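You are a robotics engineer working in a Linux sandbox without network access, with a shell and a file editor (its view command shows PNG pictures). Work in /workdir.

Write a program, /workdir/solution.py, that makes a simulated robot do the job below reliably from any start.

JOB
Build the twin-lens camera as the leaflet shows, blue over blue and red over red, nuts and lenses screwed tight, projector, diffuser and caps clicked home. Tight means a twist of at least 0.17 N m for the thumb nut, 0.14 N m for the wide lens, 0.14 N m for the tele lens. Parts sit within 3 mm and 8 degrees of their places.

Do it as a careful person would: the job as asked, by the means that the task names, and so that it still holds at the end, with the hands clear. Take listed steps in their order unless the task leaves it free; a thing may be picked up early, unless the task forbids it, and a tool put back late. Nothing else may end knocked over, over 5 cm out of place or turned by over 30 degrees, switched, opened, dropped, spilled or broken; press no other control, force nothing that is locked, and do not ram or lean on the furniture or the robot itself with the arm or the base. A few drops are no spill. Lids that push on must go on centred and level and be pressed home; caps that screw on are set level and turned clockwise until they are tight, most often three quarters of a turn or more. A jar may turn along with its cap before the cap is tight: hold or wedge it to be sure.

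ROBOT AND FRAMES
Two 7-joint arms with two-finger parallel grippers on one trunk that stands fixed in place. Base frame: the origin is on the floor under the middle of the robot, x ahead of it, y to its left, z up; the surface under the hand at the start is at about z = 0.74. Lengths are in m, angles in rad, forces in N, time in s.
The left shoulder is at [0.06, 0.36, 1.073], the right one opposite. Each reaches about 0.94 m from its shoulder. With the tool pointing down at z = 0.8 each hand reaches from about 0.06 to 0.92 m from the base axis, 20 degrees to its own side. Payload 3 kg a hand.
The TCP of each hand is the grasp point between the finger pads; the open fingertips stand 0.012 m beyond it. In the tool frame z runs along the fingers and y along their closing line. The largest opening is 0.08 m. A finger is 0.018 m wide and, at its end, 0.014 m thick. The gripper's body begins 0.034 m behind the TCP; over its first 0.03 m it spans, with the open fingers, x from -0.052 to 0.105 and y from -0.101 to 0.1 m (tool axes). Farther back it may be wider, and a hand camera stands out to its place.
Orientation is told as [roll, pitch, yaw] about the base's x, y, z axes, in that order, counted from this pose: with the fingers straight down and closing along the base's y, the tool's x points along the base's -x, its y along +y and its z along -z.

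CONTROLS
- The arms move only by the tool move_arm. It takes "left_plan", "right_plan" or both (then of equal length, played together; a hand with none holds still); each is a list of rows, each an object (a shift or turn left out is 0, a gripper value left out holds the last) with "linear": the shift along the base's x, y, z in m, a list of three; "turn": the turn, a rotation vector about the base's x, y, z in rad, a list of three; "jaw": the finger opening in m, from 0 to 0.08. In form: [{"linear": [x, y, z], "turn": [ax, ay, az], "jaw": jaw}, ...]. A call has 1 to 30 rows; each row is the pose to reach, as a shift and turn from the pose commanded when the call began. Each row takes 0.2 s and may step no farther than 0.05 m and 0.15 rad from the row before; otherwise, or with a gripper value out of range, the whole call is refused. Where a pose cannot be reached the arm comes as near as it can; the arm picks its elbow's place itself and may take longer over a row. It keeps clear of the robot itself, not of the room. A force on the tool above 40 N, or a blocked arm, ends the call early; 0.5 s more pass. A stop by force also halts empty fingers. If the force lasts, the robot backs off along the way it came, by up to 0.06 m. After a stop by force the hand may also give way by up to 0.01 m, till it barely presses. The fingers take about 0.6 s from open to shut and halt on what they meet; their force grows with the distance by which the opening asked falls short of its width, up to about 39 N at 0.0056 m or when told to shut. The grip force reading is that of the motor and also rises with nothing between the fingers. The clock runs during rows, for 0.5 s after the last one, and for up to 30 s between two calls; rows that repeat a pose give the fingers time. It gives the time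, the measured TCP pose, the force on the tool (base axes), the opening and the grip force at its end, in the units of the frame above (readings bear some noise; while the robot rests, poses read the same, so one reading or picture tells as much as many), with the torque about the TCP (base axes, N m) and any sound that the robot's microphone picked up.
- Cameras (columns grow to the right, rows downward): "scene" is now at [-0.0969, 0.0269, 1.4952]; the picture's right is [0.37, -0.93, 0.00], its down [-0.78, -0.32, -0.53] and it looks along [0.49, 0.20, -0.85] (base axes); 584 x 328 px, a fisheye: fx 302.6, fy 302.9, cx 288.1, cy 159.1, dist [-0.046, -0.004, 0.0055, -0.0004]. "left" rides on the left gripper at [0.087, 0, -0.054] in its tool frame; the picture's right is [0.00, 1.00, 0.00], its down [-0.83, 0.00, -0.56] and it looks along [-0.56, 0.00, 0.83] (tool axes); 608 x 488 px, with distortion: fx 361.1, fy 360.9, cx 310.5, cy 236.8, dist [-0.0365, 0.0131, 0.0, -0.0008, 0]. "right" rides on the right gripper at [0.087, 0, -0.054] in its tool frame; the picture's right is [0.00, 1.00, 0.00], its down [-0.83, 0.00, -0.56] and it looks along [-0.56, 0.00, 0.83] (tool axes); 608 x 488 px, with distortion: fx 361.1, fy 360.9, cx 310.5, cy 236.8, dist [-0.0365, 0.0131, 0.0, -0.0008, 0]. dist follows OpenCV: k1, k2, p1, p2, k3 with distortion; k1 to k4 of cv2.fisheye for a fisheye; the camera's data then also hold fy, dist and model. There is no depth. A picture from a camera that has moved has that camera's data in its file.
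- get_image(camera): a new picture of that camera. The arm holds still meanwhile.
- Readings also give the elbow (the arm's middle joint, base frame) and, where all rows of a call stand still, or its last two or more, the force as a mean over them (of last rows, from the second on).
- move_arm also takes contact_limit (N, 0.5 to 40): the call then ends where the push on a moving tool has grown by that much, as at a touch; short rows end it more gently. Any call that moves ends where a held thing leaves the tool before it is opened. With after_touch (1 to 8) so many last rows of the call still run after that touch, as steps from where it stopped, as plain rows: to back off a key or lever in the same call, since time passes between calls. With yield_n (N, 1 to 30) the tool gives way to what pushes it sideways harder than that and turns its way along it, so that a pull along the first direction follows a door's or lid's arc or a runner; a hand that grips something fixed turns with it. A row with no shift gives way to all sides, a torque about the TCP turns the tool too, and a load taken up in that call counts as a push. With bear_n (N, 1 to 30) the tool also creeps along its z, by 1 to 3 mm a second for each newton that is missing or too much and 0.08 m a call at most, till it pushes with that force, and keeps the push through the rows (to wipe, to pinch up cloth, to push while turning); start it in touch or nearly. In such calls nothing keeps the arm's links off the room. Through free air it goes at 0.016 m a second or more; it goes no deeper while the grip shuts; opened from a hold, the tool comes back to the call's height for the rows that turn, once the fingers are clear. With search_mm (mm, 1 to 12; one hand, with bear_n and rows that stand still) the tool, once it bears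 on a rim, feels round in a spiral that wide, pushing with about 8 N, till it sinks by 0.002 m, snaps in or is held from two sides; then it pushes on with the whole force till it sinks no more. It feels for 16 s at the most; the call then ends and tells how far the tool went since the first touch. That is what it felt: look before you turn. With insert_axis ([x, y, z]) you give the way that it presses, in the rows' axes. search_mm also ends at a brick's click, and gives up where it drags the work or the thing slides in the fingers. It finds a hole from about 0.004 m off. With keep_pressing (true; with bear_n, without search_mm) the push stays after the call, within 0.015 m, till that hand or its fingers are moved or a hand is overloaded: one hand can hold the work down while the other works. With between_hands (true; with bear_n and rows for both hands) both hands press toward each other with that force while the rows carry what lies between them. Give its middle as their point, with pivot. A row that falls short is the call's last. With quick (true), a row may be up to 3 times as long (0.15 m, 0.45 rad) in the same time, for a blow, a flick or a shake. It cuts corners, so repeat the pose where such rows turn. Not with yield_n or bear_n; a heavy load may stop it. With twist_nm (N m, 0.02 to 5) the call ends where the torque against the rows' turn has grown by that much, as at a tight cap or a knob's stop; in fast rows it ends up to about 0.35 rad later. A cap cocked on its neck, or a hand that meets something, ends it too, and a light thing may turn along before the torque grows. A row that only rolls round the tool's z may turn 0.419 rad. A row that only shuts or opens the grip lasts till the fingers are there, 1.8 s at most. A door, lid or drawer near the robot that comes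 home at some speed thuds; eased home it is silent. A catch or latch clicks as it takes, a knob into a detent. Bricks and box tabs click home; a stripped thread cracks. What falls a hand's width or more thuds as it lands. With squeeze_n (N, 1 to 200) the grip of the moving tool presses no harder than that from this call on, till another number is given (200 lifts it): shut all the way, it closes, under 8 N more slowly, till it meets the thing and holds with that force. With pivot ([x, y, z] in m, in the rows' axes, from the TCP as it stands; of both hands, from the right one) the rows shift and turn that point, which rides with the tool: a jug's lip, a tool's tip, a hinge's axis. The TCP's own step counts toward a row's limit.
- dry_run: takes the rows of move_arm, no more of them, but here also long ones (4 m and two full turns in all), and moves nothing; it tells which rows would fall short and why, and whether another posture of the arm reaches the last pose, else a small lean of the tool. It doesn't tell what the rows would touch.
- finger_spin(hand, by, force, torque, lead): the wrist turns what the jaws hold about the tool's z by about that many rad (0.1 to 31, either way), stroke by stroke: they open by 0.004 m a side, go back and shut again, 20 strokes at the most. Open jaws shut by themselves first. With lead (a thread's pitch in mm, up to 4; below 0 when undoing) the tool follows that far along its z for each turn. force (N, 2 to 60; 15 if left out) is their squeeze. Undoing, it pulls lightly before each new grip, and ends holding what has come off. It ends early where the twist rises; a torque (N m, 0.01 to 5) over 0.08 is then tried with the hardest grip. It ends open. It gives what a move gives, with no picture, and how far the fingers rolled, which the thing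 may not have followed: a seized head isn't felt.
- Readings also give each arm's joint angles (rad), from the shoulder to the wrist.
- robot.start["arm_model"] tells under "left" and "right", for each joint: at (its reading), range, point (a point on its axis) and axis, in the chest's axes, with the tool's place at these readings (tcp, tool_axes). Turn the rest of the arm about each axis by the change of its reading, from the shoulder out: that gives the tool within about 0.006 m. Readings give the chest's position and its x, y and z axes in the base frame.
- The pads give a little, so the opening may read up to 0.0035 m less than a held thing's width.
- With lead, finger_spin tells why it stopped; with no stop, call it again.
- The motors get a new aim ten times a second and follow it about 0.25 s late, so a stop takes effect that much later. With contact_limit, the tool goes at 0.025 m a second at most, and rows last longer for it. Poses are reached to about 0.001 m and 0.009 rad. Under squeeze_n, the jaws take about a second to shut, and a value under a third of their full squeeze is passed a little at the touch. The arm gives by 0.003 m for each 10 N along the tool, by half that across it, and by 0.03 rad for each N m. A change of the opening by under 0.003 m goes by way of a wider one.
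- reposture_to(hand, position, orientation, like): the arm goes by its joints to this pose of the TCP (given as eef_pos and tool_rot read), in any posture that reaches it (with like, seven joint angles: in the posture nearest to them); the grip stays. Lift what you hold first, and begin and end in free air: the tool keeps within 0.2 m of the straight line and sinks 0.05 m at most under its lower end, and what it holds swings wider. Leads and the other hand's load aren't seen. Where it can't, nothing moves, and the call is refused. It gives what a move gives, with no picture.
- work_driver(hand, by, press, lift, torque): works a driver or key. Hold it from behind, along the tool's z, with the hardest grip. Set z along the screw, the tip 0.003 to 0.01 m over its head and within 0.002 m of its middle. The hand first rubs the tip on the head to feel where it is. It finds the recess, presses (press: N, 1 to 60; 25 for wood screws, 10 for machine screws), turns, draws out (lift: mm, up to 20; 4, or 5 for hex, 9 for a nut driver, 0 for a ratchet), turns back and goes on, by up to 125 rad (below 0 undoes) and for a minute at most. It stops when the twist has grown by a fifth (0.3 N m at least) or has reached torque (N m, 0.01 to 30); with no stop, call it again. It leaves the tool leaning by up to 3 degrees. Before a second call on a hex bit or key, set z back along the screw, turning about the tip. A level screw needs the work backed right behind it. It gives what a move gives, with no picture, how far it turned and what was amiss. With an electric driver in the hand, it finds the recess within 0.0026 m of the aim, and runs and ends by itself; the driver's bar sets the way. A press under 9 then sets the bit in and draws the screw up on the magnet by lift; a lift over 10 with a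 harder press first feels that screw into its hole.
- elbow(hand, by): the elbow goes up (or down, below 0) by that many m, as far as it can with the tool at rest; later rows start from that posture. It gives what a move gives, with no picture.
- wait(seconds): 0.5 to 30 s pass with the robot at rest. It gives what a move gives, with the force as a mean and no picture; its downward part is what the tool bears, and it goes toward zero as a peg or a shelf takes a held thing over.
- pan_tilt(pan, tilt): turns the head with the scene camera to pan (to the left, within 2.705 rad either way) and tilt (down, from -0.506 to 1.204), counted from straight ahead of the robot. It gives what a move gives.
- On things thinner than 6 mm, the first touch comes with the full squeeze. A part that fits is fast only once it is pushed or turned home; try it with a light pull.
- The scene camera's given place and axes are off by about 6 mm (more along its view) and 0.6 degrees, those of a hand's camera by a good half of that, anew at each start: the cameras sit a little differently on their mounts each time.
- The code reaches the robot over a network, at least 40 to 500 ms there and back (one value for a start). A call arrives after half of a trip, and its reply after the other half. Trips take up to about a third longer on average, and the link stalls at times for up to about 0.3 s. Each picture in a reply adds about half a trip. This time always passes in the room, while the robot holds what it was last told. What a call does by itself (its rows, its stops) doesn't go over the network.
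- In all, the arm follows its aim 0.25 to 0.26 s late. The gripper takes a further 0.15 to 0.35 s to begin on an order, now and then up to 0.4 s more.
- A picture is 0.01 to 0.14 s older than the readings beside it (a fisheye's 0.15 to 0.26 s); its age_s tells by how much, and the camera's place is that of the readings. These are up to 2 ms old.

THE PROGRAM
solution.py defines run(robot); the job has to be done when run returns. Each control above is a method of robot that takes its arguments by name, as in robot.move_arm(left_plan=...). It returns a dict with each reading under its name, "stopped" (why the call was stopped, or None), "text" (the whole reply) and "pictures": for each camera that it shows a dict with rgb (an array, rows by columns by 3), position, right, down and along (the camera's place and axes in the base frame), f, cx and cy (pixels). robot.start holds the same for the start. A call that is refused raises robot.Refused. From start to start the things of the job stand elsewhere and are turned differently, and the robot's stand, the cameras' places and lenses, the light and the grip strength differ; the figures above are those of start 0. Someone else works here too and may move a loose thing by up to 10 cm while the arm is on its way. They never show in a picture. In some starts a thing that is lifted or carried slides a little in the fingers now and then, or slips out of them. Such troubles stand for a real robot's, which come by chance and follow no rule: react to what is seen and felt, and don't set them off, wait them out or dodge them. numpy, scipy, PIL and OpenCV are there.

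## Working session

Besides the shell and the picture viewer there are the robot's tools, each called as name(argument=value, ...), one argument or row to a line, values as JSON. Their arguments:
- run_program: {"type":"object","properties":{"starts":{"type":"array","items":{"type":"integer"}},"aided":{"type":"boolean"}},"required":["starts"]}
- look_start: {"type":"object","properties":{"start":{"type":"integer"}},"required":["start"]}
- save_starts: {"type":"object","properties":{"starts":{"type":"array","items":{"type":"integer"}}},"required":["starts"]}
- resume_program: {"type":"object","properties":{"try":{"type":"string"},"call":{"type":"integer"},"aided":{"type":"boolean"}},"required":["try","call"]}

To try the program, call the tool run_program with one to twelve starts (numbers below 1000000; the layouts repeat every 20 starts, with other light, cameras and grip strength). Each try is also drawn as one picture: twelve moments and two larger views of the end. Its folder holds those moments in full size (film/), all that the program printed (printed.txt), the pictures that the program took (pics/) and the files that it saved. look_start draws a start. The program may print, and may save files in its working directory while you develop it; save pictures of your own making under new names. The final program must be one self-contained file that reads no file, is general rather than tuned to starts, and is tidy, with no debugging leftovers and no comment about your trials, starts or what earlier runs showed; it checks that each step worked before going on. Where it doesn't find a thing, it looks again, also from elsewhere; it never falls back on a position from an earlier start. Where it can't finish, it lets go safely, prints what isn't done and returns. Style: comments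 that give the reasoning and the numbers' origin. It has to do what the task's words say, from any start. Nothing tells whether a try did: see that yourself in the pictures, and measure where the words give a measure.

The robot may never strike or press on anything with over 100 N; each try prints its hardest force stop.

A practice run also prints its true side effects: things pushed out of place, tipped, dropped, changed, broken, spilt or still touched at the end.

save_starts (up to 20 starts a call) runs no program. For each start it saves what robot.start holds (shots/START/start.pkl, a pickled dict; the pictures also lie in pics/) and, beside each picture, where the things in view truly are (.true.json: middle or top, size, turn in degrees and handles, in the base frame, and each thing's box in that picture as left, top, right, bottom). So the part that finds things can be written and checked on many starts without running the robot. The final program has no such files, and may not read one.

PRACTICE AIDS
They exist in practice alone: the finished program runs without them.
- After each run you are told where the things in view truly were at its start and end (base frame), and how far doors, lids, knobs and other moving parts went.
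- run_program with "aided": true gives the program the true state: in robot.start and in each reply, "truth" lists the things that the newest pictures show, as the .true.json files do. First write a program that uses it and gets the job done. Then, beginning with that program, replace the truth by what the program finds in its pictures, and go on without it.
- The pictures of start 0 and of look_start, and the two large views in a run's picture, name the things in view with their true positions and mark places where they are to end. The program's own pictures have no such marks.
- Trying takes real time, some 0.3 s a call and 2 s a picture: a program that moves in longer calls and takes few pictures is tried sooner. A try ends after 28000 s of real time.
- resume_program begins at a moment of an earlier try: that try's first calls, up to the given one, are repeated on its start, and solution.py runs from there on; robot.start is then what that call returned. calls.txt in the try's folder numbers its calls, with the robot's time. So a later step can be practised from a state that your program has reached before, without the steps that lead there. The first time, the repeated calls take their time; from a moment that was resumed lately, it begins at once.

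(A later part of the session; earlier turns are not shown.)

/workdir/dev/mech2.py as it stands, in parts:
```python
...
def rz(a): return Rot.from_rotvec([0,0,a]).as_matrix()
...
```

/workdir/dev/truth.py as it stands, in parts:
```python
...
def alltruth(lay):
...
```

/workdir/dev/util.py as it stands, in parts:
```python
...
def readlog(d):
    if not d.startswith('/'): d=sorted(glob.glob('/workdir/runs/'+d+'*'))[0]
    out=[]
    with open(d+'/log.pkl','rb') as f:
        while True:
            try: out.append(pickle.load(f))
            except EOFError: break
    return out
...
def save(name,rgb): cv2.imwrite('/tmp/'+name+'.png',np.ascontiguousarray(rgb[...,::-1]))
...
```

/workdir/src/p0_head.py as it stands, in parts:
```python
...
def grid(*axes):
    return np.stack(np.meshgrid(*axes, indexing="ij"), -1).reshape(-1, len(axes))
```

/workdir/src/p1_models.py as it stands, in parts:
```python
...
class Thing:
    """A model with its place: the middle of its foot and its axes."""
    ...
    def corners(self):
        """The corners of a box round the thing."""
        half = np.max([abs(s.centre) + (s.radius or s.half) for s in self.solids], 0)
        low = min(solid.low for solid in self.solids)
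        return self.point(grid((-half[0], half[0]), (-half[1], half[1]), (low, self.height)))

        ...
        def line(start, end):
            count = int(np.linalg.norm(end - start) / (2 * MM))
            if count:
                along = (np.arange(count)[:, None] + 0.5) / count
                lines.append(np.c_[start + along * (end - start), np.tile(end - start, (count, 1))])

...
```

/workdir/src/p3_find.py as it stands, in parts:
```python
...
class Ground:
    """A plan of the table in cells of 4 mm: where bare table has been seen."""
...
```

```bash
cd /workdir && for f in dev/base.py dev/util.py dev/vis.py dev/pics.py dev/truth.py dev/t_det.py dev/mech.py; do echo "#### $f"; cat $f; done; ls runs | head -50
```

```text
#### dev/base.py
import numpy as np, cv2, json, pickle, os, sys
from scipy.spatial.transform import Rotation as Rot
R0=np.diag([-1.,1.,-1.])
def rpy2R(r): return Rot.from_euler('xyz',r).as_matrix()
class Bot:
    def __init__(s,robot):
        s.r=robot; s.last=robot.start
        s.cmd={h:(np.array(robot.start[h+'_eef_pos']),rpy2R(robot.start[h+'_tool_rot'])) for h in('left','right')}
    def pose(s,h): return np.array(s.last[h+'_eef_pos']),rpy2R(s.last[h+'_tool_rot'])
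    def go(s,h,p,R=None,jaw=None,step=0.045,**k):
        p0,Ra=s.cmd[h]
        if R is None: R=Ra
        d=np.array(p)-p0; w=Rot.from_matrix(R@Ra.T).as_rotvec()
        n=int(max(1,np.ceil(np.linalg.norm(d)/step),np.ceil(np.linalg.norm(w)/0.14)))
        rows=[dict(linear=list(d*(i+1)/n),turn=list(w*(i+1)/n),**({} if jaw is None else {'jaw':jaw})) for i in range(n)]
        s.last=s.r.move_arm(**{h+'_plan':rows},**k)
        s.cmd[h]=(np.array(p),R)
        if s.last['stopped']: print('stopped',s.last['stopped']); s.cmd[h]=s.pose(h)
        return s.last
    def cam_at(s,h,target,dist,R):
        along=R@R0@np.array([-0.5623,0,0.827]); c=np.array(target)-along*dist
        return s.go(h,c-R@R0@np.array([0.087,0,-0.054]),R)
class Log:
    """Records each call and reply (development only)."""
    def __init__(s,robot):
        s._r=robot; s.start=robot.start; s.Refused=robot.Refused; s.log=[]; s.n=0
    def __getattr__(s,name):
        f=getattr(s._r,name)
        def g(**k):
            r=f(**k); s.n+=1
            e={a:b for a,b in r.items() if a!='pictures'}
            e['pictures']={c:dict(p) for c,p in r.get('pictures',{}).items()}
            with open('log.pkl','ab') as o: pickle.dump((s.n,name,k,e),o)
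            return r
        return g
#### dev/util.py
import pickle, numpy as np, cv2, glob
def readlog(d):
    if not d.startswith('/'): d=sorted(glob.glob('/workdir/runs/'+d+'*'))[0]
    out=[]
    with open(d+'/log.pkl','rb') as f:
        while True:
            try: out.append(pickle.load(f))
            except EOFError: break
    return out
def up(i,k): return cv2.resize(i,None,fx=k,fy=k,interpolation=cv2.INTER_CUBIC)
def gam(i,g=0.7): return (255*(i/255.)**g).astype(np.uint8)
def save(name,rgb): cv2.imwrite('/tmp/'+name+'.png',np.ascontiguousarray(rgb[...,::-1]))
def grid(ims,n):
    ims=list(ims)
    while len(ims)%n: ims.append(np.zeros_like(ims[0]))
    return np.vstack([np.hstack(ims[k:k+n]) for k in range(0,len(ims),n)])
#### dev/vis.py
import sys; sys.path.insert(0,'/workdir/dev')
from util import *
import json
exec(''.join(open(f).read() for f in sorted(glob.glob('/workdir/src/p*.py'))))
np.set_printoptions(precision=2,suppress=True,linewidth=200)
TOOL0=np.diag([-1.,1,-1])
import util
def hand_of(e,h):
    return fingers(np.array(e[h+'_eef_pos']),Rotation.from_euler('xyz',e[h+'_tool_rot']).as_matrix()@TOOL0,e[h+'_opening'])
def logviews(run,mount=None,lo=0,hi=10**9):
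    """views of a log: (n, side, view, truth)"""
    out=[]; last=None; tint={}; m0={}
    for n,name,k,e in readlog(run):
        if name=='get_image':
            h=k['camera']
            if h=='scene': continue
            p=e['pictures'][h]; hand=hand_of(last,h)
            if h not in m0: m0[h]=np.r_[(np.array(p['position'])-hand.position)@camera_axes(p),0,0,0]
            if not lo<=n<=hi and h in tint: continue
            v=View(p,hand,(mount or {}).get(h,m0[h]),tint.get(h)); tint[h]=v.tint; v.m0=m0[h]; v.n=n; v.side=h; v.truth=e.get('truth')
            if lo<=n<=hi: out.append(v)
        elif 'left_eef_pos' in e: last=e
    return out
def draw(v,things,others=[],k=3,crop=True,pad=25,width=2,size=None):
    im=gam(up(v.rgb.astype(np.uint8),k),0.65).copy()
    for t in things:
        P,T=t.edges(v.position); vis=v.cast([v.hand]+things+others,P-v.position)[0]>0.995
        for u in v.project(P[vis]): cv2.circle(im,tuple(np.rint((u+.5)*k-.5).astype(int).tolist()),1+(k>3),(255,255,0),-1)
    if crop:
        u=np.vstack([v.project(t.corners()) for t in things]); c=(u.min(0)+u.max(0))/2*k
        s=size or int((u.max(0)-u.min(0)).max()*k+pad)
        im=cv2.getRectSubPix(im,(s,s),tuple(c))
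    return np.ascontiguousarray(im[::-1,::-1])
#### dev/pics.py
import sys; sys.path.insert(0,'/workdir/dev')
from util import *
L=readlog(sys.argv[1]); lo=int(sys.argv[2]) if len(sys.argv)>2 else 0; hi=int(sys.argv[3]) if len(sys.argv)>3 else 10**9
full=len(sys.argv)>4
ims=[]
for n,name,k,e in L:
    if name=='get_image' and lo<=n<=hi:
        i=list(e['pictures'].values())[0]['rgb'][::-1,::-1]
        i=cv2.resize(i,(456,366),interpolation=cv2.INTER_AREA) if full else i[:300,130:470]
        ims.append(cv2.putText(np.ascontiguousarray(gam(i,0.75)),str(n),(4,14),0,0.5,(255,255,0)))
    if e.get('stopped') and 'passed its limit' in e['stopped']: print(n,e['stopped'][:90],e['left_eef_pos'],e['left_tool_rot'])
save('a',grid(ims,4 if full else 5))
#### dev/truth.py
import sys; sys.path.insert(0,'/workdir/dev')
from util import *
import json
def alltruth(lay):
    d=glob.glob('/workdir/runs/00[67]_start%d'%(100+lay))[0]
    T=[]
    lists=[e.get('truth') or [] for n,name,k,e in readlog(d)]
    for f in glob.glob('/workdir/shots/%d/pics/*.true.json'%lay): lists.append(json.load(open(f))['things'])
    for L in lists[::-1]:
        for t in L:
            if not any(u['name']==t['name'] and np.hypot(*(np.array(u['centre'])-t['centre'])[:2])<0.005 for u in T): T.append(t)
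    return T
if __name__=='__main__':
    for lay in range(20):
        T=alltruth(lay)
        b=[t for t in T if t['name']=='camera base'][0]
        dl=[np.hypot(t['centre'][0]-.06,t['centre'][1]-.36) for t in T]
        dr=[np.hypot(t['centre'][0]-.06,t['centre'][1]+.36) for t in T]
        print(lay,len(T),b['centre'],b['yaw'],'left',np.round(sorted(dl)[-5:],2),'right base',round(dr[T.index(b)],2), set(t['name'] for t in T)-{'camera base','sensor board','filter cell','light baffle','spacer','front plate','thumb nut','dot projector','diffuser','wide lens','tele lens','lens cap'})
#### dev/t_det.py
from vis import *
from truth import alltruth
import time,pickle
NAME={'camera base':'base','sensor board':'board','filter cell':'filter','light baffle':'baffle','spacer':'spacer','front plate':'plate','thumb nut':'nut','dot projector':'projector','diffuser':'diffuser','wide lens':'wide','tele lens':'tele'}
def kind(t): return NAME.get(t['name'],('blue cap' if t['size'][0]>.04 else 'red cap') if t['name']=='lens cap' else t['name'])
WANT=['base','plate','board','board','filter','filter','baffle','baffle','projector','spacer','spacer','nut','nut','diffuser','wide','tele','blue cap','red cap']
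if __name__=='__main__':
  for lay in eval(sys.argv[1]):
    V=logviews(glob.glob('/workdir/runs/00[67]_start%d'%(100+lay))[0])
    T=alltruth(lay); t0=time.time()
    S=[s for v in V for s in detect(v,MODELS,.74)]
    C=elect(S,WANT); dt=time.time()-t0
    g=Ground(.74)
    for v in V: g.add(v)
    lf=g.leaflet()
    miss=list(WANT); bad=[]; err=[]
    for c in C:
        miss.remove(c.kind)
        m=[t for t in T if kind(t)==c.kind and flat(c.position-t['centre'])<.012]
        if not m: bad.append((c.kind,c.position[:2].round(3)))
        else:
            err.append(flat(c.position-m[0]['centre']))
            if c.kind in('board','base','plate') and abs(wrap(c.yaw-np.radians(m[0]['yaw']),np.pi if c.kind=='board' else 2*np.pi))>.1: bad.append((c.kind,'yaw'))
    wrong=[(round(s,2),t.kind) for s,t in S if not any(c.kind==t.kind and flat(c.position-t.position)<.012 for c in C)]
    weak=sorted((sum(1 for s,t in S if c.kind==t.kind and flat(c.position-t.position)<.012),round(max(s for s,t in S if c.kind==t.kind and flat(c.position-t.position)<.012),2),c.kind) for c in C)[:3]
    print(lay,'%.1fs'%dt,'miss',miss,'not in truth',bad,'err %.1f'%(max(err)*1000),'wrong',wrong,'weak',weak,'leaf',lf and (lf[0][:2].round(3),round(np.degrees(lf[1]))),flush=True)
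    pickle.dump(([(c.kind,c.position,c.yaw) for c in C],g.bare,g.seen,lf),open('/tmp/det%d.pkl'%lay,'wb'))
#### dev/mech.py
MM=.001
def rz(a): return Rot.from_rotvec([0,0,a]).as_matrix()
class A:
    def __init__(s,r,h): s.r=r; s.h=h; s.last=r.start
    @property
    def p(s): return np.array(s.last[s.h+'_eef_pos'])
    @property
    def R(s): return rpy2R(s.last[s.h+'_tool_rot'])
    @property
    def yaw(s): return s.last[s.h+'_tool_rot'][2]
    def rows(s,rows,**k):
        s.last=s.r.move_arm(**{s.h+'_plan':rows},**k); return s.last
    def go(s,p,yaw=None,jaw=None,step=0.045,R=None,**k):
        d=np.array(p)-s.p
        if R is None: R=rz(s.yaw if yaw is None else yaw)
        w=Rot.from_matrix(R@s.R.T).as_rotvec()
        n=int(max(1,np.ceil(np.linalg.norm(d)/step),np.ceil(np.linalg.norm(w)/0.14)))
        r=s.rows([dict(linear=list(d*(i+1)/n),turn=list(w*(i+1)/n),**({} if jaw is None else {'jaw':jaw})) for i in range(n)],**k)
        return r
    def settle(s,p,yaw,tol=.0005):
        for i in range(6):
            if np.hypot(*(s.p-p)[:2])<tol and abs(s.p[2]-p[2])<.0015: break
            s.go(p,yaw)
    def say(s,tag):
        t=s.last['text'].split('\n')
        extra=[l for l in t if not l.startswith(('time_s','left_','right_','chest','head','left joints','right joints','truth'))]
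        extra=[l.split('; the commanded')[0].replace('the force on the tool changed by as much as was asked','touch').replace('(left hand)','') for l in extra if 'stops so far' not in l]
        print(f"[{s.r.n}] t={s.last['time_s']}",tag,np.round(s.p*1000,1),s.last[s.h+'_tool_rot'],'F',s.last[s.h+'_ft_force'],'M',s.last[s.h+'_moment'],'o',s.last[s.h+'_opening'],s.last[s.h+'_grasp_force'],extra,)
BY=np.radians(-94); BP=np.array([0.539,0.203,0.758])
def B(x,y,z): return BP+rz(BY)@np.array([x,y,z])*MM
def pick(a,x,y,z,yaw,w,force=15):
    a.go([a.p[0],a.p[1],max(a.p[2],0.92)]); a.go([x,y,0.92],yaw,jaw=min(.08,w+0.016))
    a.go([x,y,z+.035],yaw); a.settle(np.array([x,y,z+.035]),yaw,.001)
    a.go([x,y,z],yaw,step=.012); a.settle(np.array([x,y,z]),yaw,.0004)
    off=np.array([x,y,0])-a.p*[1,1,0]; tool=rz(yaw)
    a.rows([{'jaw':0}],squeeze_n=force); a.say('grip')
    a.r.get_image(camera=a.h)
    h=a.p[2]; a.go(a.p+[0,0,.03],step=.015); a.go([x,y,0.92])
    return h
def down(a,p,yaw,depth,lim=3):
    a.go([a.p[0],a.p[1],max(a.p[2],p[2]+depth+.03)]); a.go([p[0],p[1],a.p[2]],yaw)
    a.go(p+[0,0,depth+.005],yaw); a.settle(p+[0,0,depth+.005],yaw,.0004)
    a.r.get_image(camera=a.h)
    a.go(p-[0,0,.003],yaw,step=max(.002,(depth+.008)/28),contact_limit=lim); a.say('touch, short by %.1f'%((a.p[2]-p[2])*1000))
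def search(a,p,f=8,mm=4):
    a.rows([{}]*2,bear_n=f,search_mm=mm); a.say('search, short by %.1f'%((a.p[2]-p[2])*1000))
def bear(a,p,f,n=8):
    a.rows([{}]*n,bear_n=f); a.say('bear %g, short by %.1f'%(f,(a.p[2]-p[2])*1000))
def release(a,w):
    a.rows([{'jaw':w+.008}]); a.go(a.p+[0,0,.03],step=.015); a.r.get_image(camera=a.h); a.say('off')
def put(a,name,x,y,yaw,w,tip,target,depth,force=15,pyaw=BY):
    print('==',name)
    h=pick(a,x,y,0.74+tip*MM+.012,yaw,w*MM,force)-0.74
    p=target+[0,0,h]
    down(a,p,pyaw,depth*MM)
    return p

def look(a):
    global BP,BY
    r=a.r.get_image(camera=a.h)
    for t in r.get('truth',[]):
        if t['name']=='camera base': print('base',t['centre'],t['yaw']); BP=np.array(t['centre'][:2]+[0.758]); BY=np.radians(t['yaw'])


def screw(a,p,tq,lead,force=25):
    for k in range(4):
        a.last=a.r.finger_spin(hand='left',by=31,force=force,torque=tq,lead=lead); a.say('spin short %.1f'%((a.p[2]-p[2])*1000))
        r=a.r.get_image(camera='left')
        for t in r.get('truth',[]):
            if t['centre'][2]>.8 or t['name']=='camera base': print('    ',t['name'],t['centre'],t['yaw'],t['tilt'],t['foot_top_z'])
        if a.last['stopped'] or 'twist' in a.last['text']: break
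    a.go(a.p+[0,0,.03],step=.015); look(a)

def tell(a):
    r=a.r.get_image(camera='left')
    for t in r.get('truth',[]):
        if t['centre'][2]>.8 or t['name']=='camera base': print('    ',t['name'],t['centre'],t['yaw'],t['tilt'],t['foot_top_z'])
def curve(a,p,w,n,press):
    a.go([p[0],p[1],.93],BY,jaw=w+.012); a.go(p+[0,0,.03],BY); a.settle(p+[0,0,.03],BY); a.go(p,BY,step=.01); a.settle(p,BY)
    a.rows([{'jaw':0}],squeeze_n=200); tell(a)
    if press: bear(a,p,press)
    out=[]
    for k in range(n):
        a.rows([{'turn':[0,0,-.04]}],**({'bear_n':press} if press else {}))
        m=[a.last['left_moment'][2]]+[a.r.wait(seconds=.5)['left_moment'][2] for i in range(2)]
        out.append((round(a.yaw-BY,3),round(float(np.mean(m)),3)))
        if 'heard' in a.last['text']: a.say('heard')
    print(out); tell(a)
    release(a,w); look(a); a.go([p[0],p[1],.93])

def yawof(a,p):
    r=a.r.get_image(camera='left')
    T=r.get('truth',[])
    return [(t['name'][:5],t['yaw']) for t in T if t['name']=='camera base' or np.hypot(*(np.array(t['centre'])-p)[:2])<.01 and t['centre'][2]>.8]
def steps(a,p,w,limits,rate):
    a.go([p[0],p[1],.93],BY+.7,jaw=w+.012); a.go(p+[0,0,.03]); a.settle(p+[0,0,.03],BY+.7); a.go(p,step=.01); a.settle(p,BY+.7)
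    print('start',yawof(a,p))
    for lim in limits:
        a.rows([{'jaw':0}],squeeze_n=200); y0=a.yaw
        a.rows([{'turn':[0,0,-rate*(i+1)]} for i in range(int(.7/rate))],twist_nm=lim)
        m=[a.last['left_moment'][2]]; st=a.last['stopped']; y1=a.yaw
        m+=[a.r.wait(seconds=.5)['left_moment'][2] for i in range(4)]
        print(lim,'rolled %.2f'%(y0-y1),bool(st),m,a.last['left_ft_force'],a.last['left_opening'],yawof(a,p))
        a.rows([{'jaw':w+.008}]); a.go(p,BY+.7); a.settle(p,BY+.7)
    a.go(a.p+[0,0,.03],step=.015); a.go([p[0],p[1],.93])
def run(robot):
    global BP,BY
    robot=Log(robot); a=A(robot,'left'); b=A(robot,'right')
    a.last=robot.wait(seconds=.5)
    look(a)
    steps(a,B(98,0,36+14),.024,[.1,.15,.2,.25,.3,.35,.4,.4],.03)
    steps(a,B(-50,0,36+36),.04,[.1,.15,.2,.25,.3,.35],.03)
    steps(a,B(-98,0,36+14),.024,[.3,.3,.3,.4],.1)
002_start0
003_start0
004_start0
005_start0
006_start100
006_start101
006_start102
006_start103
006_start104
006_start105
006_start106
006_start107
006_start108
006_start109
007_start110
007_start111
007_start112
007_start113
007_start114
007_start115
007_start116
007_start117
007_start118
007_start119
008_start118
009_start118
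010_start118
011_start118
012_start118
013_start118
014_start118
```

```bash
cd /workdir && cat dev/mech2.py; ls shots shots/0 runs/014* ; ls start0/pics
```

```text
MM=.001
def rz(a): return Rot.from_rotvec([0,0,a]).as_matrix()
class A:
    def __init__(s,r,h): s.r=r; s.h=h; s.last=r.start
    @property
    def p(s): return np.array(s.last[s.h+'_eef_pos'])
    @property
    def R(s): return rpy2R(s.last[s.h+'_tool_rot'])
    @property
    def yaw(s): return s.last[s.h+'_tool_rot'][2]
    def rows(s,rows,**k):
        s.last=s.r.move_arm(**{s.h+'_plan':rows},**k); return s.last
    def go(s,p,yaw=None,jaw=None,step=0.045,R=None,**k):
        d=np.array(p)-s.p
        if R is None: R=rz(s.yaw if yaw is None else yaw)
        w=Rot.from_matrix(R@s.R.T).as_rotvec()
        n=int(max(1,np.ceil(np.linalg.norm(d)/step),np.ceil(np.linalg.norm(w)/0.14)))
        r=s.rows([dict(linear=list(d*(i+1)/n),turn=list(w*(i+1)/n),**({} if jaw is None else {'jaw':jaw})) for i in range(n)],**k)
        return r
    def settle(s,p,yaw,tol=.0005):
        for i in range(6):
            if np.hypot(*(s.p-p)[:2])<tol and abs(s.p[2]-p[2])<.0015: break
            s.go(p,yaw)
    def say(s,tag):
        t=s.last['text'].split('\n')
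        extra=[l for l in t if not l.startswith(('time_s','left_','right_','chest','head','left joints','right joints','truth'))]
        extra=[l.split('; the commanded')[0].replace('the force on the tool changed by as much as was asked','touch').replace('(left hand)','') for l in extra if 'stops so far' not in l]
        print(f"[{s.r.n}] t={s.last['time_s']}",tag,np.round(s.p*1000,1),s.last[s.h+'_tool_rot'],'F',s.last[s.h+'_ft_force'],'M',s.last[s.h+'_moment'],'o',s.last[s.h+'_opening'],s.last[s.h+'_grasp_force'],extra,)
BY=np.radians(-94); BP=np.array([0.539,0.203,0.758])
def B(x,y,z): return BP+rz(BY)@np.array([x,y,z])*MM
def pick(a,x,y,z,yaw,w,force=15):
    a.go([a.p[0],a.p[1],max(a.p[2],0.92)]); a.go([x,y,0.92],yaw,jaw=min(.08,w+0.016))
    a.go([x,y,z+.035],yaw); a.settle(np.array([x,y,z+.035]),yaw,.001)
    a.go([x,y,z],yaw,step=.012); a.settle(np.array([x,y,z]),yaw,.0004)
    off=np.array([x,y,0])-a.p*[1,1,0]; tool=rz(yaw)
    a.rows([{'jaw':0}],squeeze_n=force); a.say('grip')
    a.r.get_image(camera=a.h)
    h=a.p[2]; a.go(a.p+[0,0,.03],step=.015); a.go([x,y,0.92])
    return h
def down(a,p,yaw,depth,lim=3):
    a.go([a.p[0],a.p[1],max(a.p[2],p[2]+depth+.03)]); a.go([p[0],p[1],a.p[2]],yaw)
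    a.go(p+[0,0,depth+.005],yaw); a.settle(p+[0,0,depth+.005],yaw,.0004)
    a.r.get_image(camera=a.h)
    a.go(p-[0,0,.003],yaw,step=max(.002,(depth+.008)/28),contact_limit=lim); a.say('touch, short by %.1f'%((a.p[2]-p[2])*1000))
def search(a,p,f=8,mm=4):
    a.rows([{}]*2,bear_n=f,search_mm=mm); a.say('search, short by %.1f'%((a.p[2]-p[2])*1000))
def bear(a,p,f,n=8):
    a.rows([{}]*n,bear_n=f); a.say('bear %g, short by %.1f'%(f,(a.p[2]-p[2])*1000))
def release(a,w):
    a.rows([{'jaw':w+.008}]); a.go(a.p+[0,0,.03],step=.015); a.r.get_image(camera=a.h); a.say('off')
def put(a,name,x,y,yaw,w,tip,target,depth,force=15,pyaw=BY):
    print('==',name)
    h=pick(a,x,y,0.74+tip*MM+.012,yaw,w*MM,force)-0.74
    p=target+[0,0,h]
    down(a,p,pyaw,depth*MM)
    return p

def look(a):
    global BP,BY
    r=a.r.get_image(camera=a.h)
    for t in r.get('truth',[]):
        if t['name']=='camera base': print('base',t['centre'],t['yaw']); BP=np.array(t['centre'][:2]+[0.758]); BY=np.radians(t['yaw'])


def screw(a,p,tq,lead,force=25):
    for k in range(4):
        a.last=a.r.finger_spin(hand='left',by=31,force=force,torque=tq,lead=lead); a.say('spin short %.1f'%((a.p[2]-p[2])*1000))
        r=a.r.get_image(camera='left')
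        for t in r.get('truth',[]):
            if t['centre'][2]>.8 or t['name']=='camera base': print('    ',t['name'],t['centre'],t['yaw'],t['tilt'],t['foot_top_z'])
        if a.last['stopped'] or 'twist' in a.last['text']: break
    a.go(a.p+[0,0,.03],step=.015); look(a)

def tell(a):
    r=a.r.get_image(camera='left')
    for t in r.get('truth',[]):
        if t['centre'][2]>.8 or t['name']=='camera base': print('    ',t['name'],t['centre'],t['yaw'],t['tilt'],t['foot_top_z'])
def curve(a,p,w,n,press):
    a.go([p[0],p[1],.93],BY,jaw=w+.012); a.go(p+[0,0,.03],BY); a.settle(p+[0,0,.03],BY); a.go(p,BY,step=.01); a.settle(p,BY)
    a.rows([{'jaw':0}],squeeze_n=200); tell(a)
    if press: bear(a,p,press)
    out=[]
    for k in range(n):
        a.rows([{'turn':[0,0,-.04]}],**({'bear_n':press} if press else {}))
        m=[a.last['left_moment'][2]]+[a.r.wait(seconds=.5)['left_moment'][2] for i in range(2)]
        out.append((round(a.yaw-BY,3),round(float(np.mean(m)),3)))
        if 'heard' in a.last['text']: a.say('heard')
    print(out); tell(a)
    release(a,w); look(a); a.go([p[0],p[1],.93])


def shot(a,p,R,jaw=.08):
    a.go(p,R=R,jaw=jaw); a.last=a.r.wait(seconds=.5); a.r.get_image(camera='left')
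def run(robot):
    robot=Log(robot); a=A(robot,'left'); b=A(robot,'right')
    b.go([.32,-.36,1.05]); a.last=b.last
    for k,yaw in enumerate((1.4,.7,0,0,-.7,-1.5,-2.3,-2.9)):
        R=rz(yaw); shot(a,BP+R@[0.0,.05*(-1)**k,.11+.03*(k%3==0)],R)
    a.go([.5,.2,.95],-1.5); a.go([.5,.2,.95],0)
    for x,y,h in ((.384,.341,14),(.442,.286,14),(.409,.478,23),(.596,.532,24),(.457,.232,17),(.367,.145,14),(.441,.116,14),(.336,.054,12),(.475,.044,60),(.581,.029,30),(.661,.122,40),(.701,-.046,12),(.494,-.119,27)):
        top=np.array([x,y,.74+h*MM])
        a.go([x,y,.9],0)
        shot(a,top+[0,0,.06],rz(0)); shot(a,top+[0,0,.035],rz(-1.0 if h!=24 else -2.0)); a.go(top+[0,0,.06],0)
        shot(a,top+[0.0,0,.055],rpy2R([0,-.35,0]))
        a.go([x,y,.9],0)
runs/014_start118:
calls.txt
film
film.png
log.pkl
pics
printed.txt
solution.py

shots:
0
1
10
11
12
13
14
15
16
17
18
19
2
3
4
5
6
7
8
9

shots/0:
pics
start.pkl
000_left.json
000_left.png
000_right.json
000_right.png
000_scene.json
000_scene.png
```

View /workdir/start0/pics/000_scene.png

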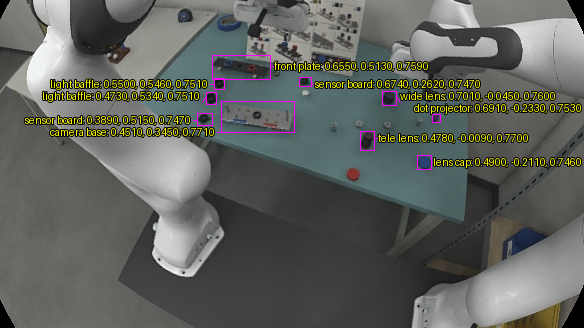

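```bash
cd /workdir/dev && ls /tmp/det*.pkl | wc -l && cat > t_map.py <<'EOF'
from vis import *
from truth import alltruth
from t_det import kind
import pickle
ims=[]
S=420
def px(p): return (int((0.85-p[1])*S),int((1.0-p[0])*S))
for lay in range(20):
    T=alltruth(lay); C,bare,seen,lf=pickle.load(open('/tmp/det%d.pkl'%lay,'rb'))
    im=np.full((int(.85*S),int(1.3*S),3),255,np.uint8)
    g=Ground(.74)
    for c,b,s in zip(g.cells.reshape(-1,3),bare.ravel(),seen.ravel()):
        if s: cv2.circle(im,px(c),1,(200,235,235) if b else (150,150,150),-1)
    for k,p,yaw in C:
        t=Thing(k,p,rz(yaw))
        if k in('base','plate','board'):
            c=t.corners()[[0,2,6,4]]
            cv2.polylines(im,[np.array([px(q) for q in c])],True,(0,0,0) if k!='plate' else (200,0,0))
        else: cv2.circle(im,px(p),int(t.radius*S),(0,0,200))
        cv2.putText(im,k[:2] if 'cap' not in k else 'c',px(p),0,.35,(0,0,0))
    for y in(.36,-.36): cv2.circle(im,px((.06,y)),int(.76*S),(0,160,0))
    if lf: cv2.line(im,px(lf[0]+rz(lf[1])@[0,.21,0]),px(lf[0]-rz(lf[1])@[0,.21,0]),(255,0,255),2)
    cv2.putText(im,str(lay),(5,20),0,.7,(0,0,0))
    ims.append(im)
save('a',util.grid(ims[:12],3)); save('b',util.grid(ims[12:],3))
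EOF
python t_map.py
```

```text
20
```

View /tmp/a.png

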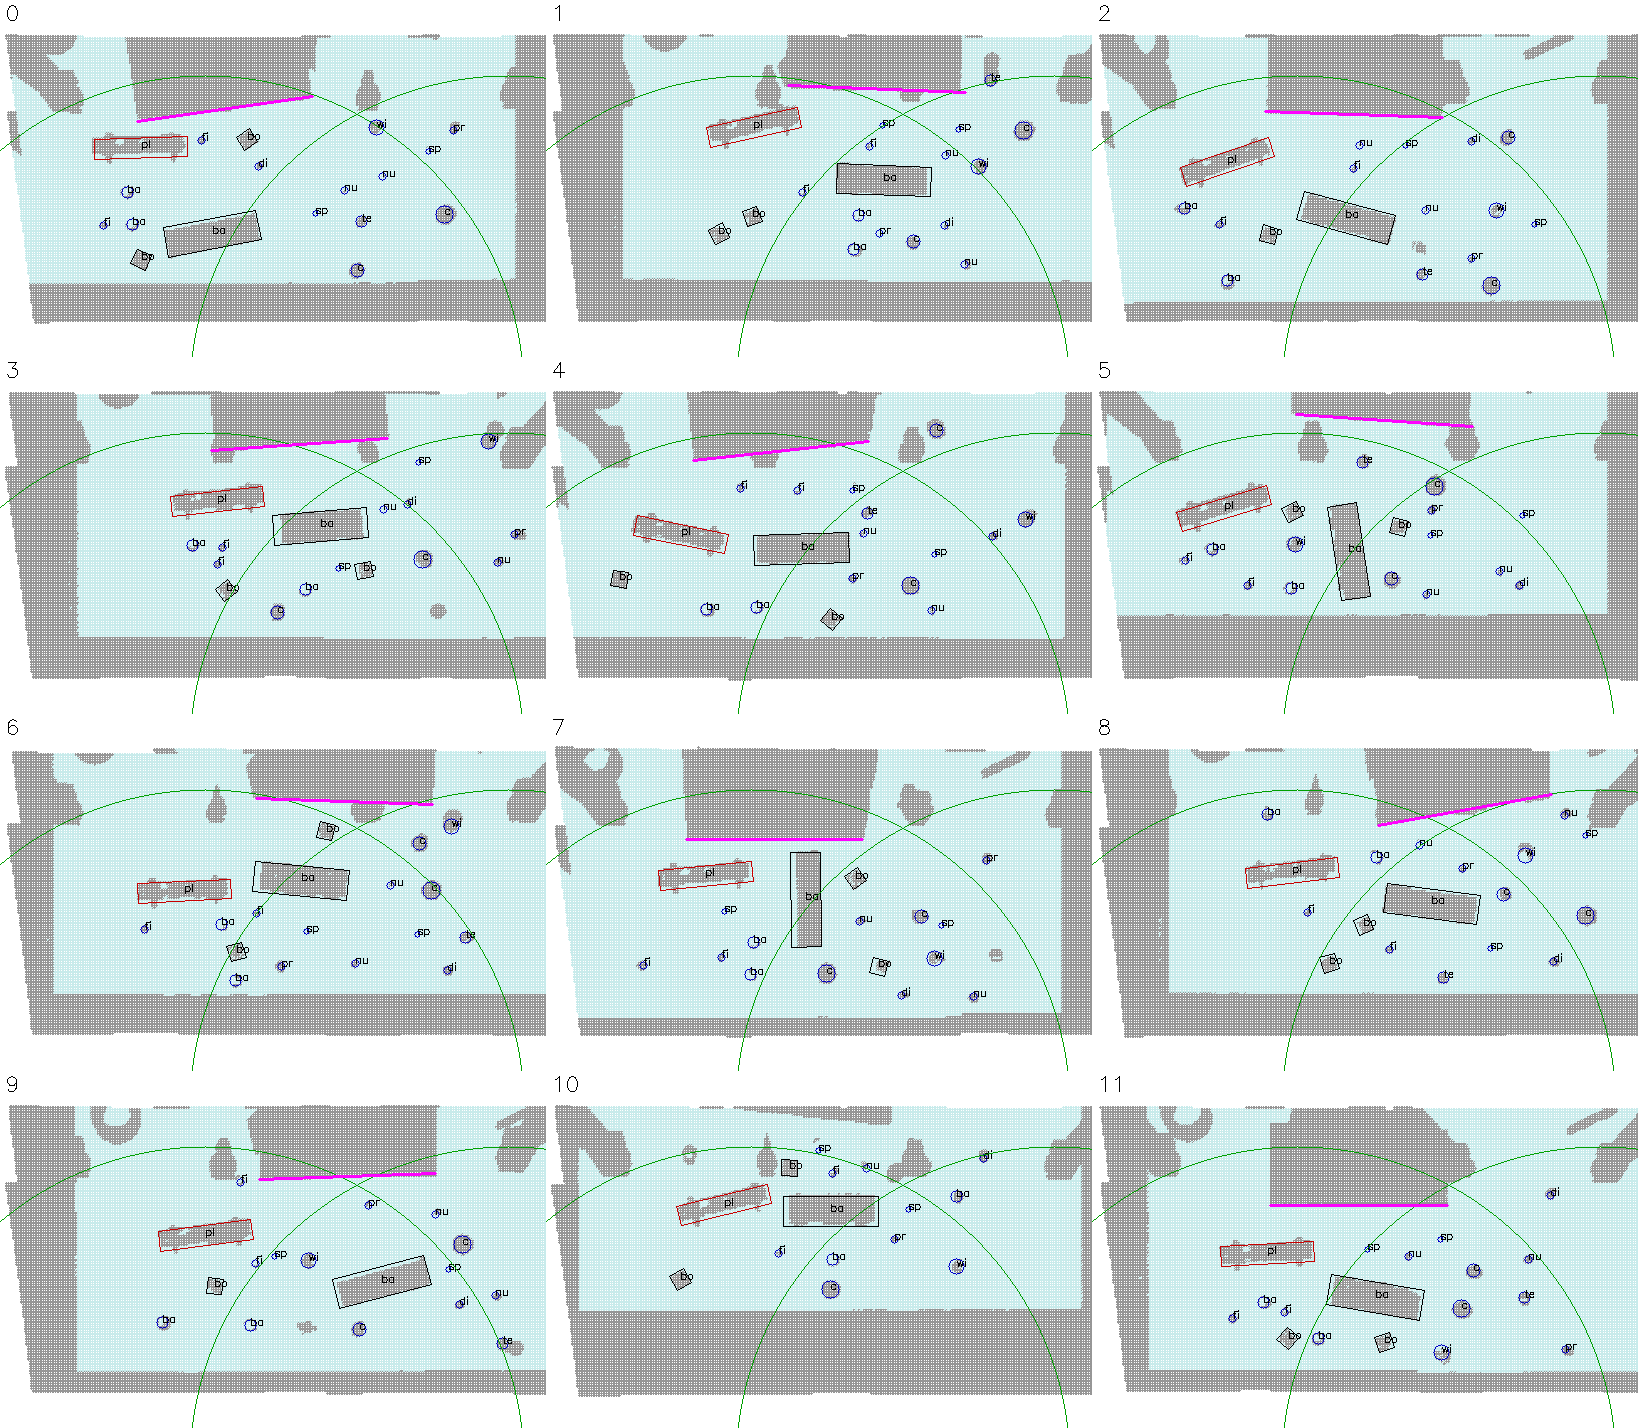

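View /tmp/b.png

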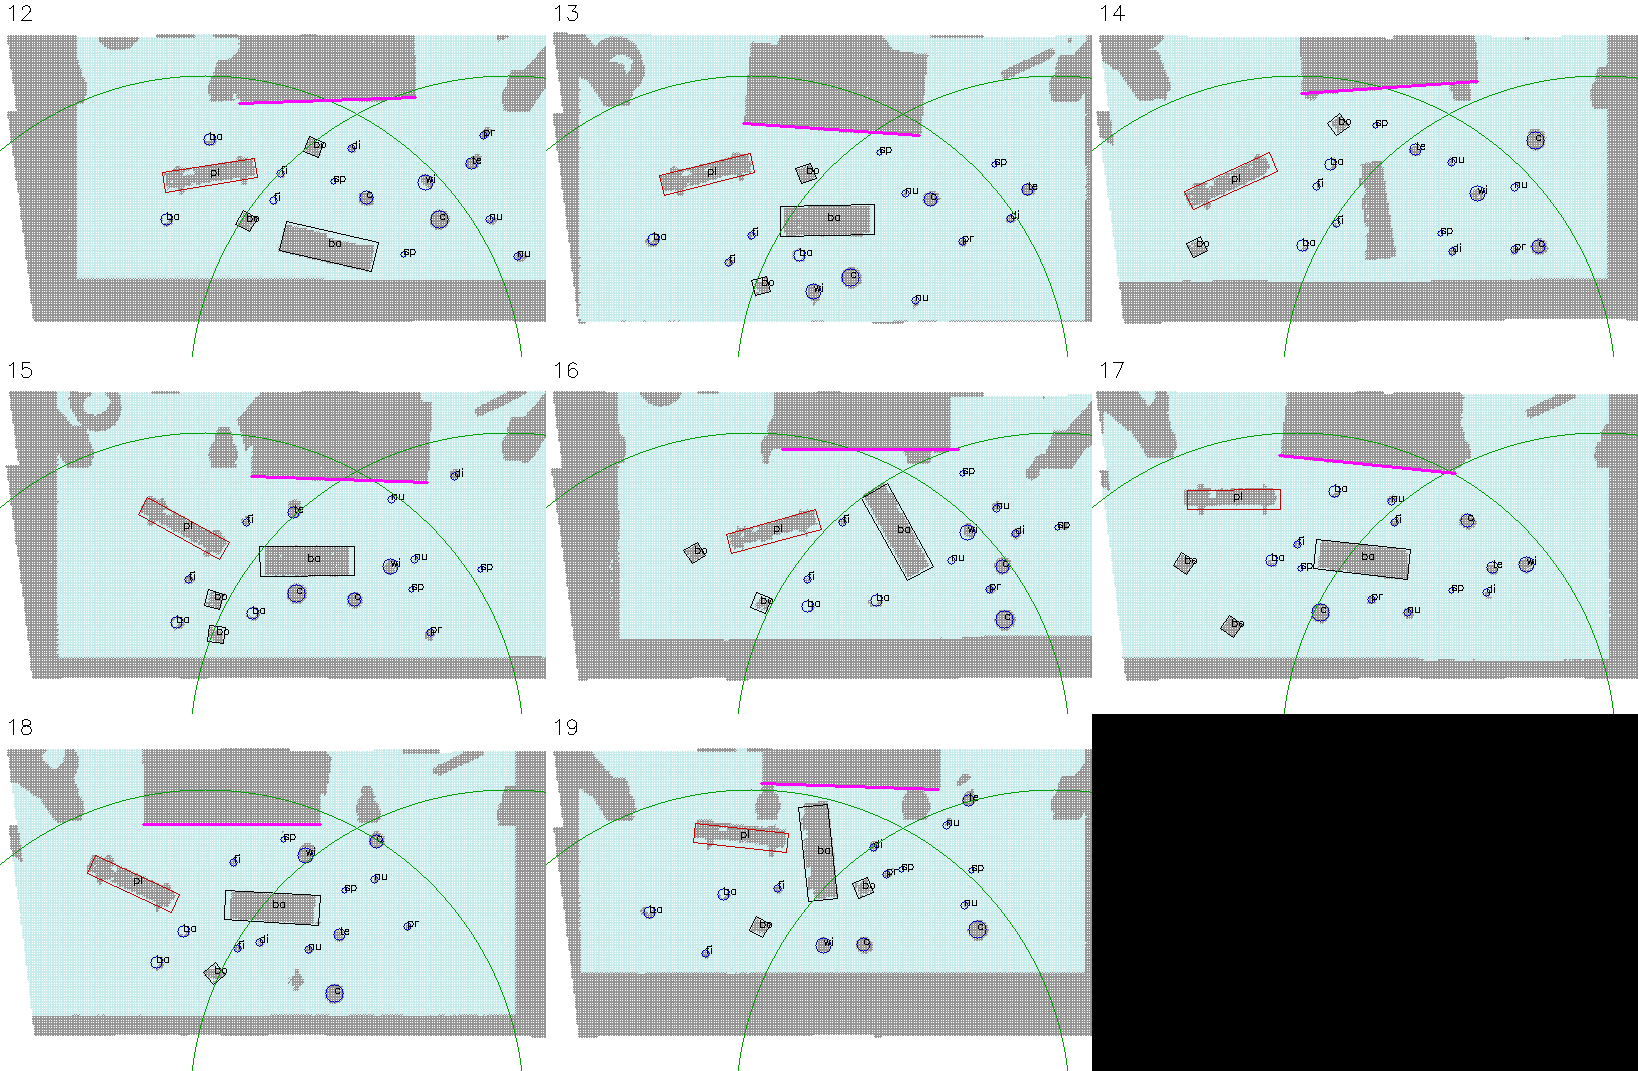

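```bash
cd /workdir && df -h . /tmp | cat; du -sh runs; ls runs/014_start118/pics | head -8; head -5 runs/014_start118/calls.txt; ls runs/008_start118/film; cd dev; python - <<'EOF'
from vis import *
L=readlog('014')
n,name,k,e=[l for l in L if l[1]=='get_image'][0]
p=e['pictures']['left']; print(n,{a:(b if a!='rgb' else b.shape) for a,b in p.items()})
import glob
f=sorted(glob.glob('/workdir/runs/014_start118/pics/*left.png'))
for g in f[:3]:
    i=cv2.imread(g)[...,::-1]; print(g,(i==p['rgb']).all())
print(e['truth'][:2])
print(L[1][3]['text'][:1500])
from truth import alltruth
for lay in range(20):
    T=alltruth(lay); print(lay,len(T),[t['centre'][2] for t in T if t['name']=='camera base'],end='; ')
EOF
```

```text
Filesystem      Size  Used Avail Use% Mounted on
/dev/vda        252G  2.0G   80G   3% /
/dev/vda        252G  2.0G   80G   3% /
579M	runs
000_left.json
000_left.png
000_right.json
000_right.png
000_scene.json
000_scene.png
005_left.json
005_left.png
1 2.9 s move_arm
2 5.5 s move_arm
3 6.5 s wait
4 6.6 s get_image
5 8.2 s move_arm
00_0s.png
01_20s.png
02_39s.png
03_69s.png
04_85s.png
05_106s.png
06_134s.png
07_158s.png
08_203s.png
09_254s.png
10_298s.png
11_339s.png
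4 {'position': array([0.48, 0.13, 0.95]), 'right': array([-0.99,  0.17,  0.  ]), 'down': array([0.14, 0.82, 0.56]), 'along': array([ 0.1 ,  0.55, -0.83]), 'f': 361.1, 'cx': 310.5, 'cy': 236.8, 'fy': 360.9, 'dist': array([-0.04,  0.01,  0.  , -0.  ,  0.  ]), 'model': 'radial', 'age_s': 0.051, 'rgb': (488, 608, 3)}
/workdir/runs/014_start118/pics/000_left.png False
/workdir/runs/014_start118/pics/005_left.png True
/workdir/runs/014_start118/pics/008_left.png False
[{'name': 'camera base', 'centre': [0.539, 0.203, 0.771], 'size': [0.226, 0.072, 0.063], 'yaw': -94.0, 'tilt': 0, 'foot_top_z': [0.74, 0.803]}, {'name': 'sensor board', 'centre': [0.384, 0.341, 0.747], 'size': [0.038, 0.038, 0.014], 'yaw': 41.0, 'tilt': 0, 'foot_top_z': [0.74, 0.754]}]
time_s: 5.5
left_eef_pos: [0.4902, 0.2113, 0.8991]
left_tool_rot: [0.002, 0.0, 1.4]
left_ft_force: [-0.6, -0.1, 0.3]
left_moment: [0.01, 0.01, 0.02]
left_opening: 0.0799
left_grasp_force: 0.0
left_joint angles: [-0.056, 0.033, 0.386, 2.545, -0.024, 0.567, 1.751]
left_elbow: [0.1483, 0.3347, 1.387]
right_eef_pos: [0.3204, -0.3593, 1.0503]
right_tool_rot: [0.0, 0.0, 0.0]
right_ft_force: [0.2, 0.7, -0.4]
right_moment: [0.01, -0.03, -0.03]
right_opening: 0.0799
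right_grasp_force: 0.0
right_joint angles: [0.084, -0.979, -0.079, 2.915, -0.07, 1.204, 0.065]
right_elbow: [-0.1555, -0.3858, 1.3177]
left joints allow a turn about the tool's z of: [5.411, -0.175]
chest position: [-0.0, 0.0003, 1.0729]
chest axes: [[1.0, 0.0, 0.0001], [0.0, 1.0, -0.0001], [-0.0001, 0.0001, 1.0]]
head pan, tilt: [0.752, 0.901]
0 17 [0.771]; 1 17 [0.771]; 2 17 [0.771]; 3 18 [0.771]; 4 18 [0.771]; 5 18 [0.771]; 6 17 [0.771]; 7 17 [0.771]; 8 20 [0.771]; 9 18 [0.771]; 10 19 [0.771]; 11 18 [0.771]; 12 18 [0.771]; 13 18 [0.771]; 14 18 [0.771]; 15 17 [0.771]; 16 18 [0.771]; 17 16 [0.771]; 18 18 [0.771]; 19 19 [0.771]; 
```

```bash
cd /workdir/dev && python - <<'EOF'
from util import *
import glob
f=sorted(glob.glob('/workdir/runs/008_start118/film/*'))
ims=[cv2.imread(g)[...,::-1] for g in f]
print([i.shape for i in ims])
ims=[i for i in ims if i.shape==ims[1].shape]
save('a',grid(ims[1:12:2],3))
EOF
```

```text
[(400, 640, 3), (400, 640, 3), (400, 640, 3), (400, 640, 3), (400, 640, 3), (400, 640, 3), (400, 640, 3), (400, 640, 3), (400, 640, 3), (400, 640, 3), (400, 640, 3), (400, 640, 3)]
```

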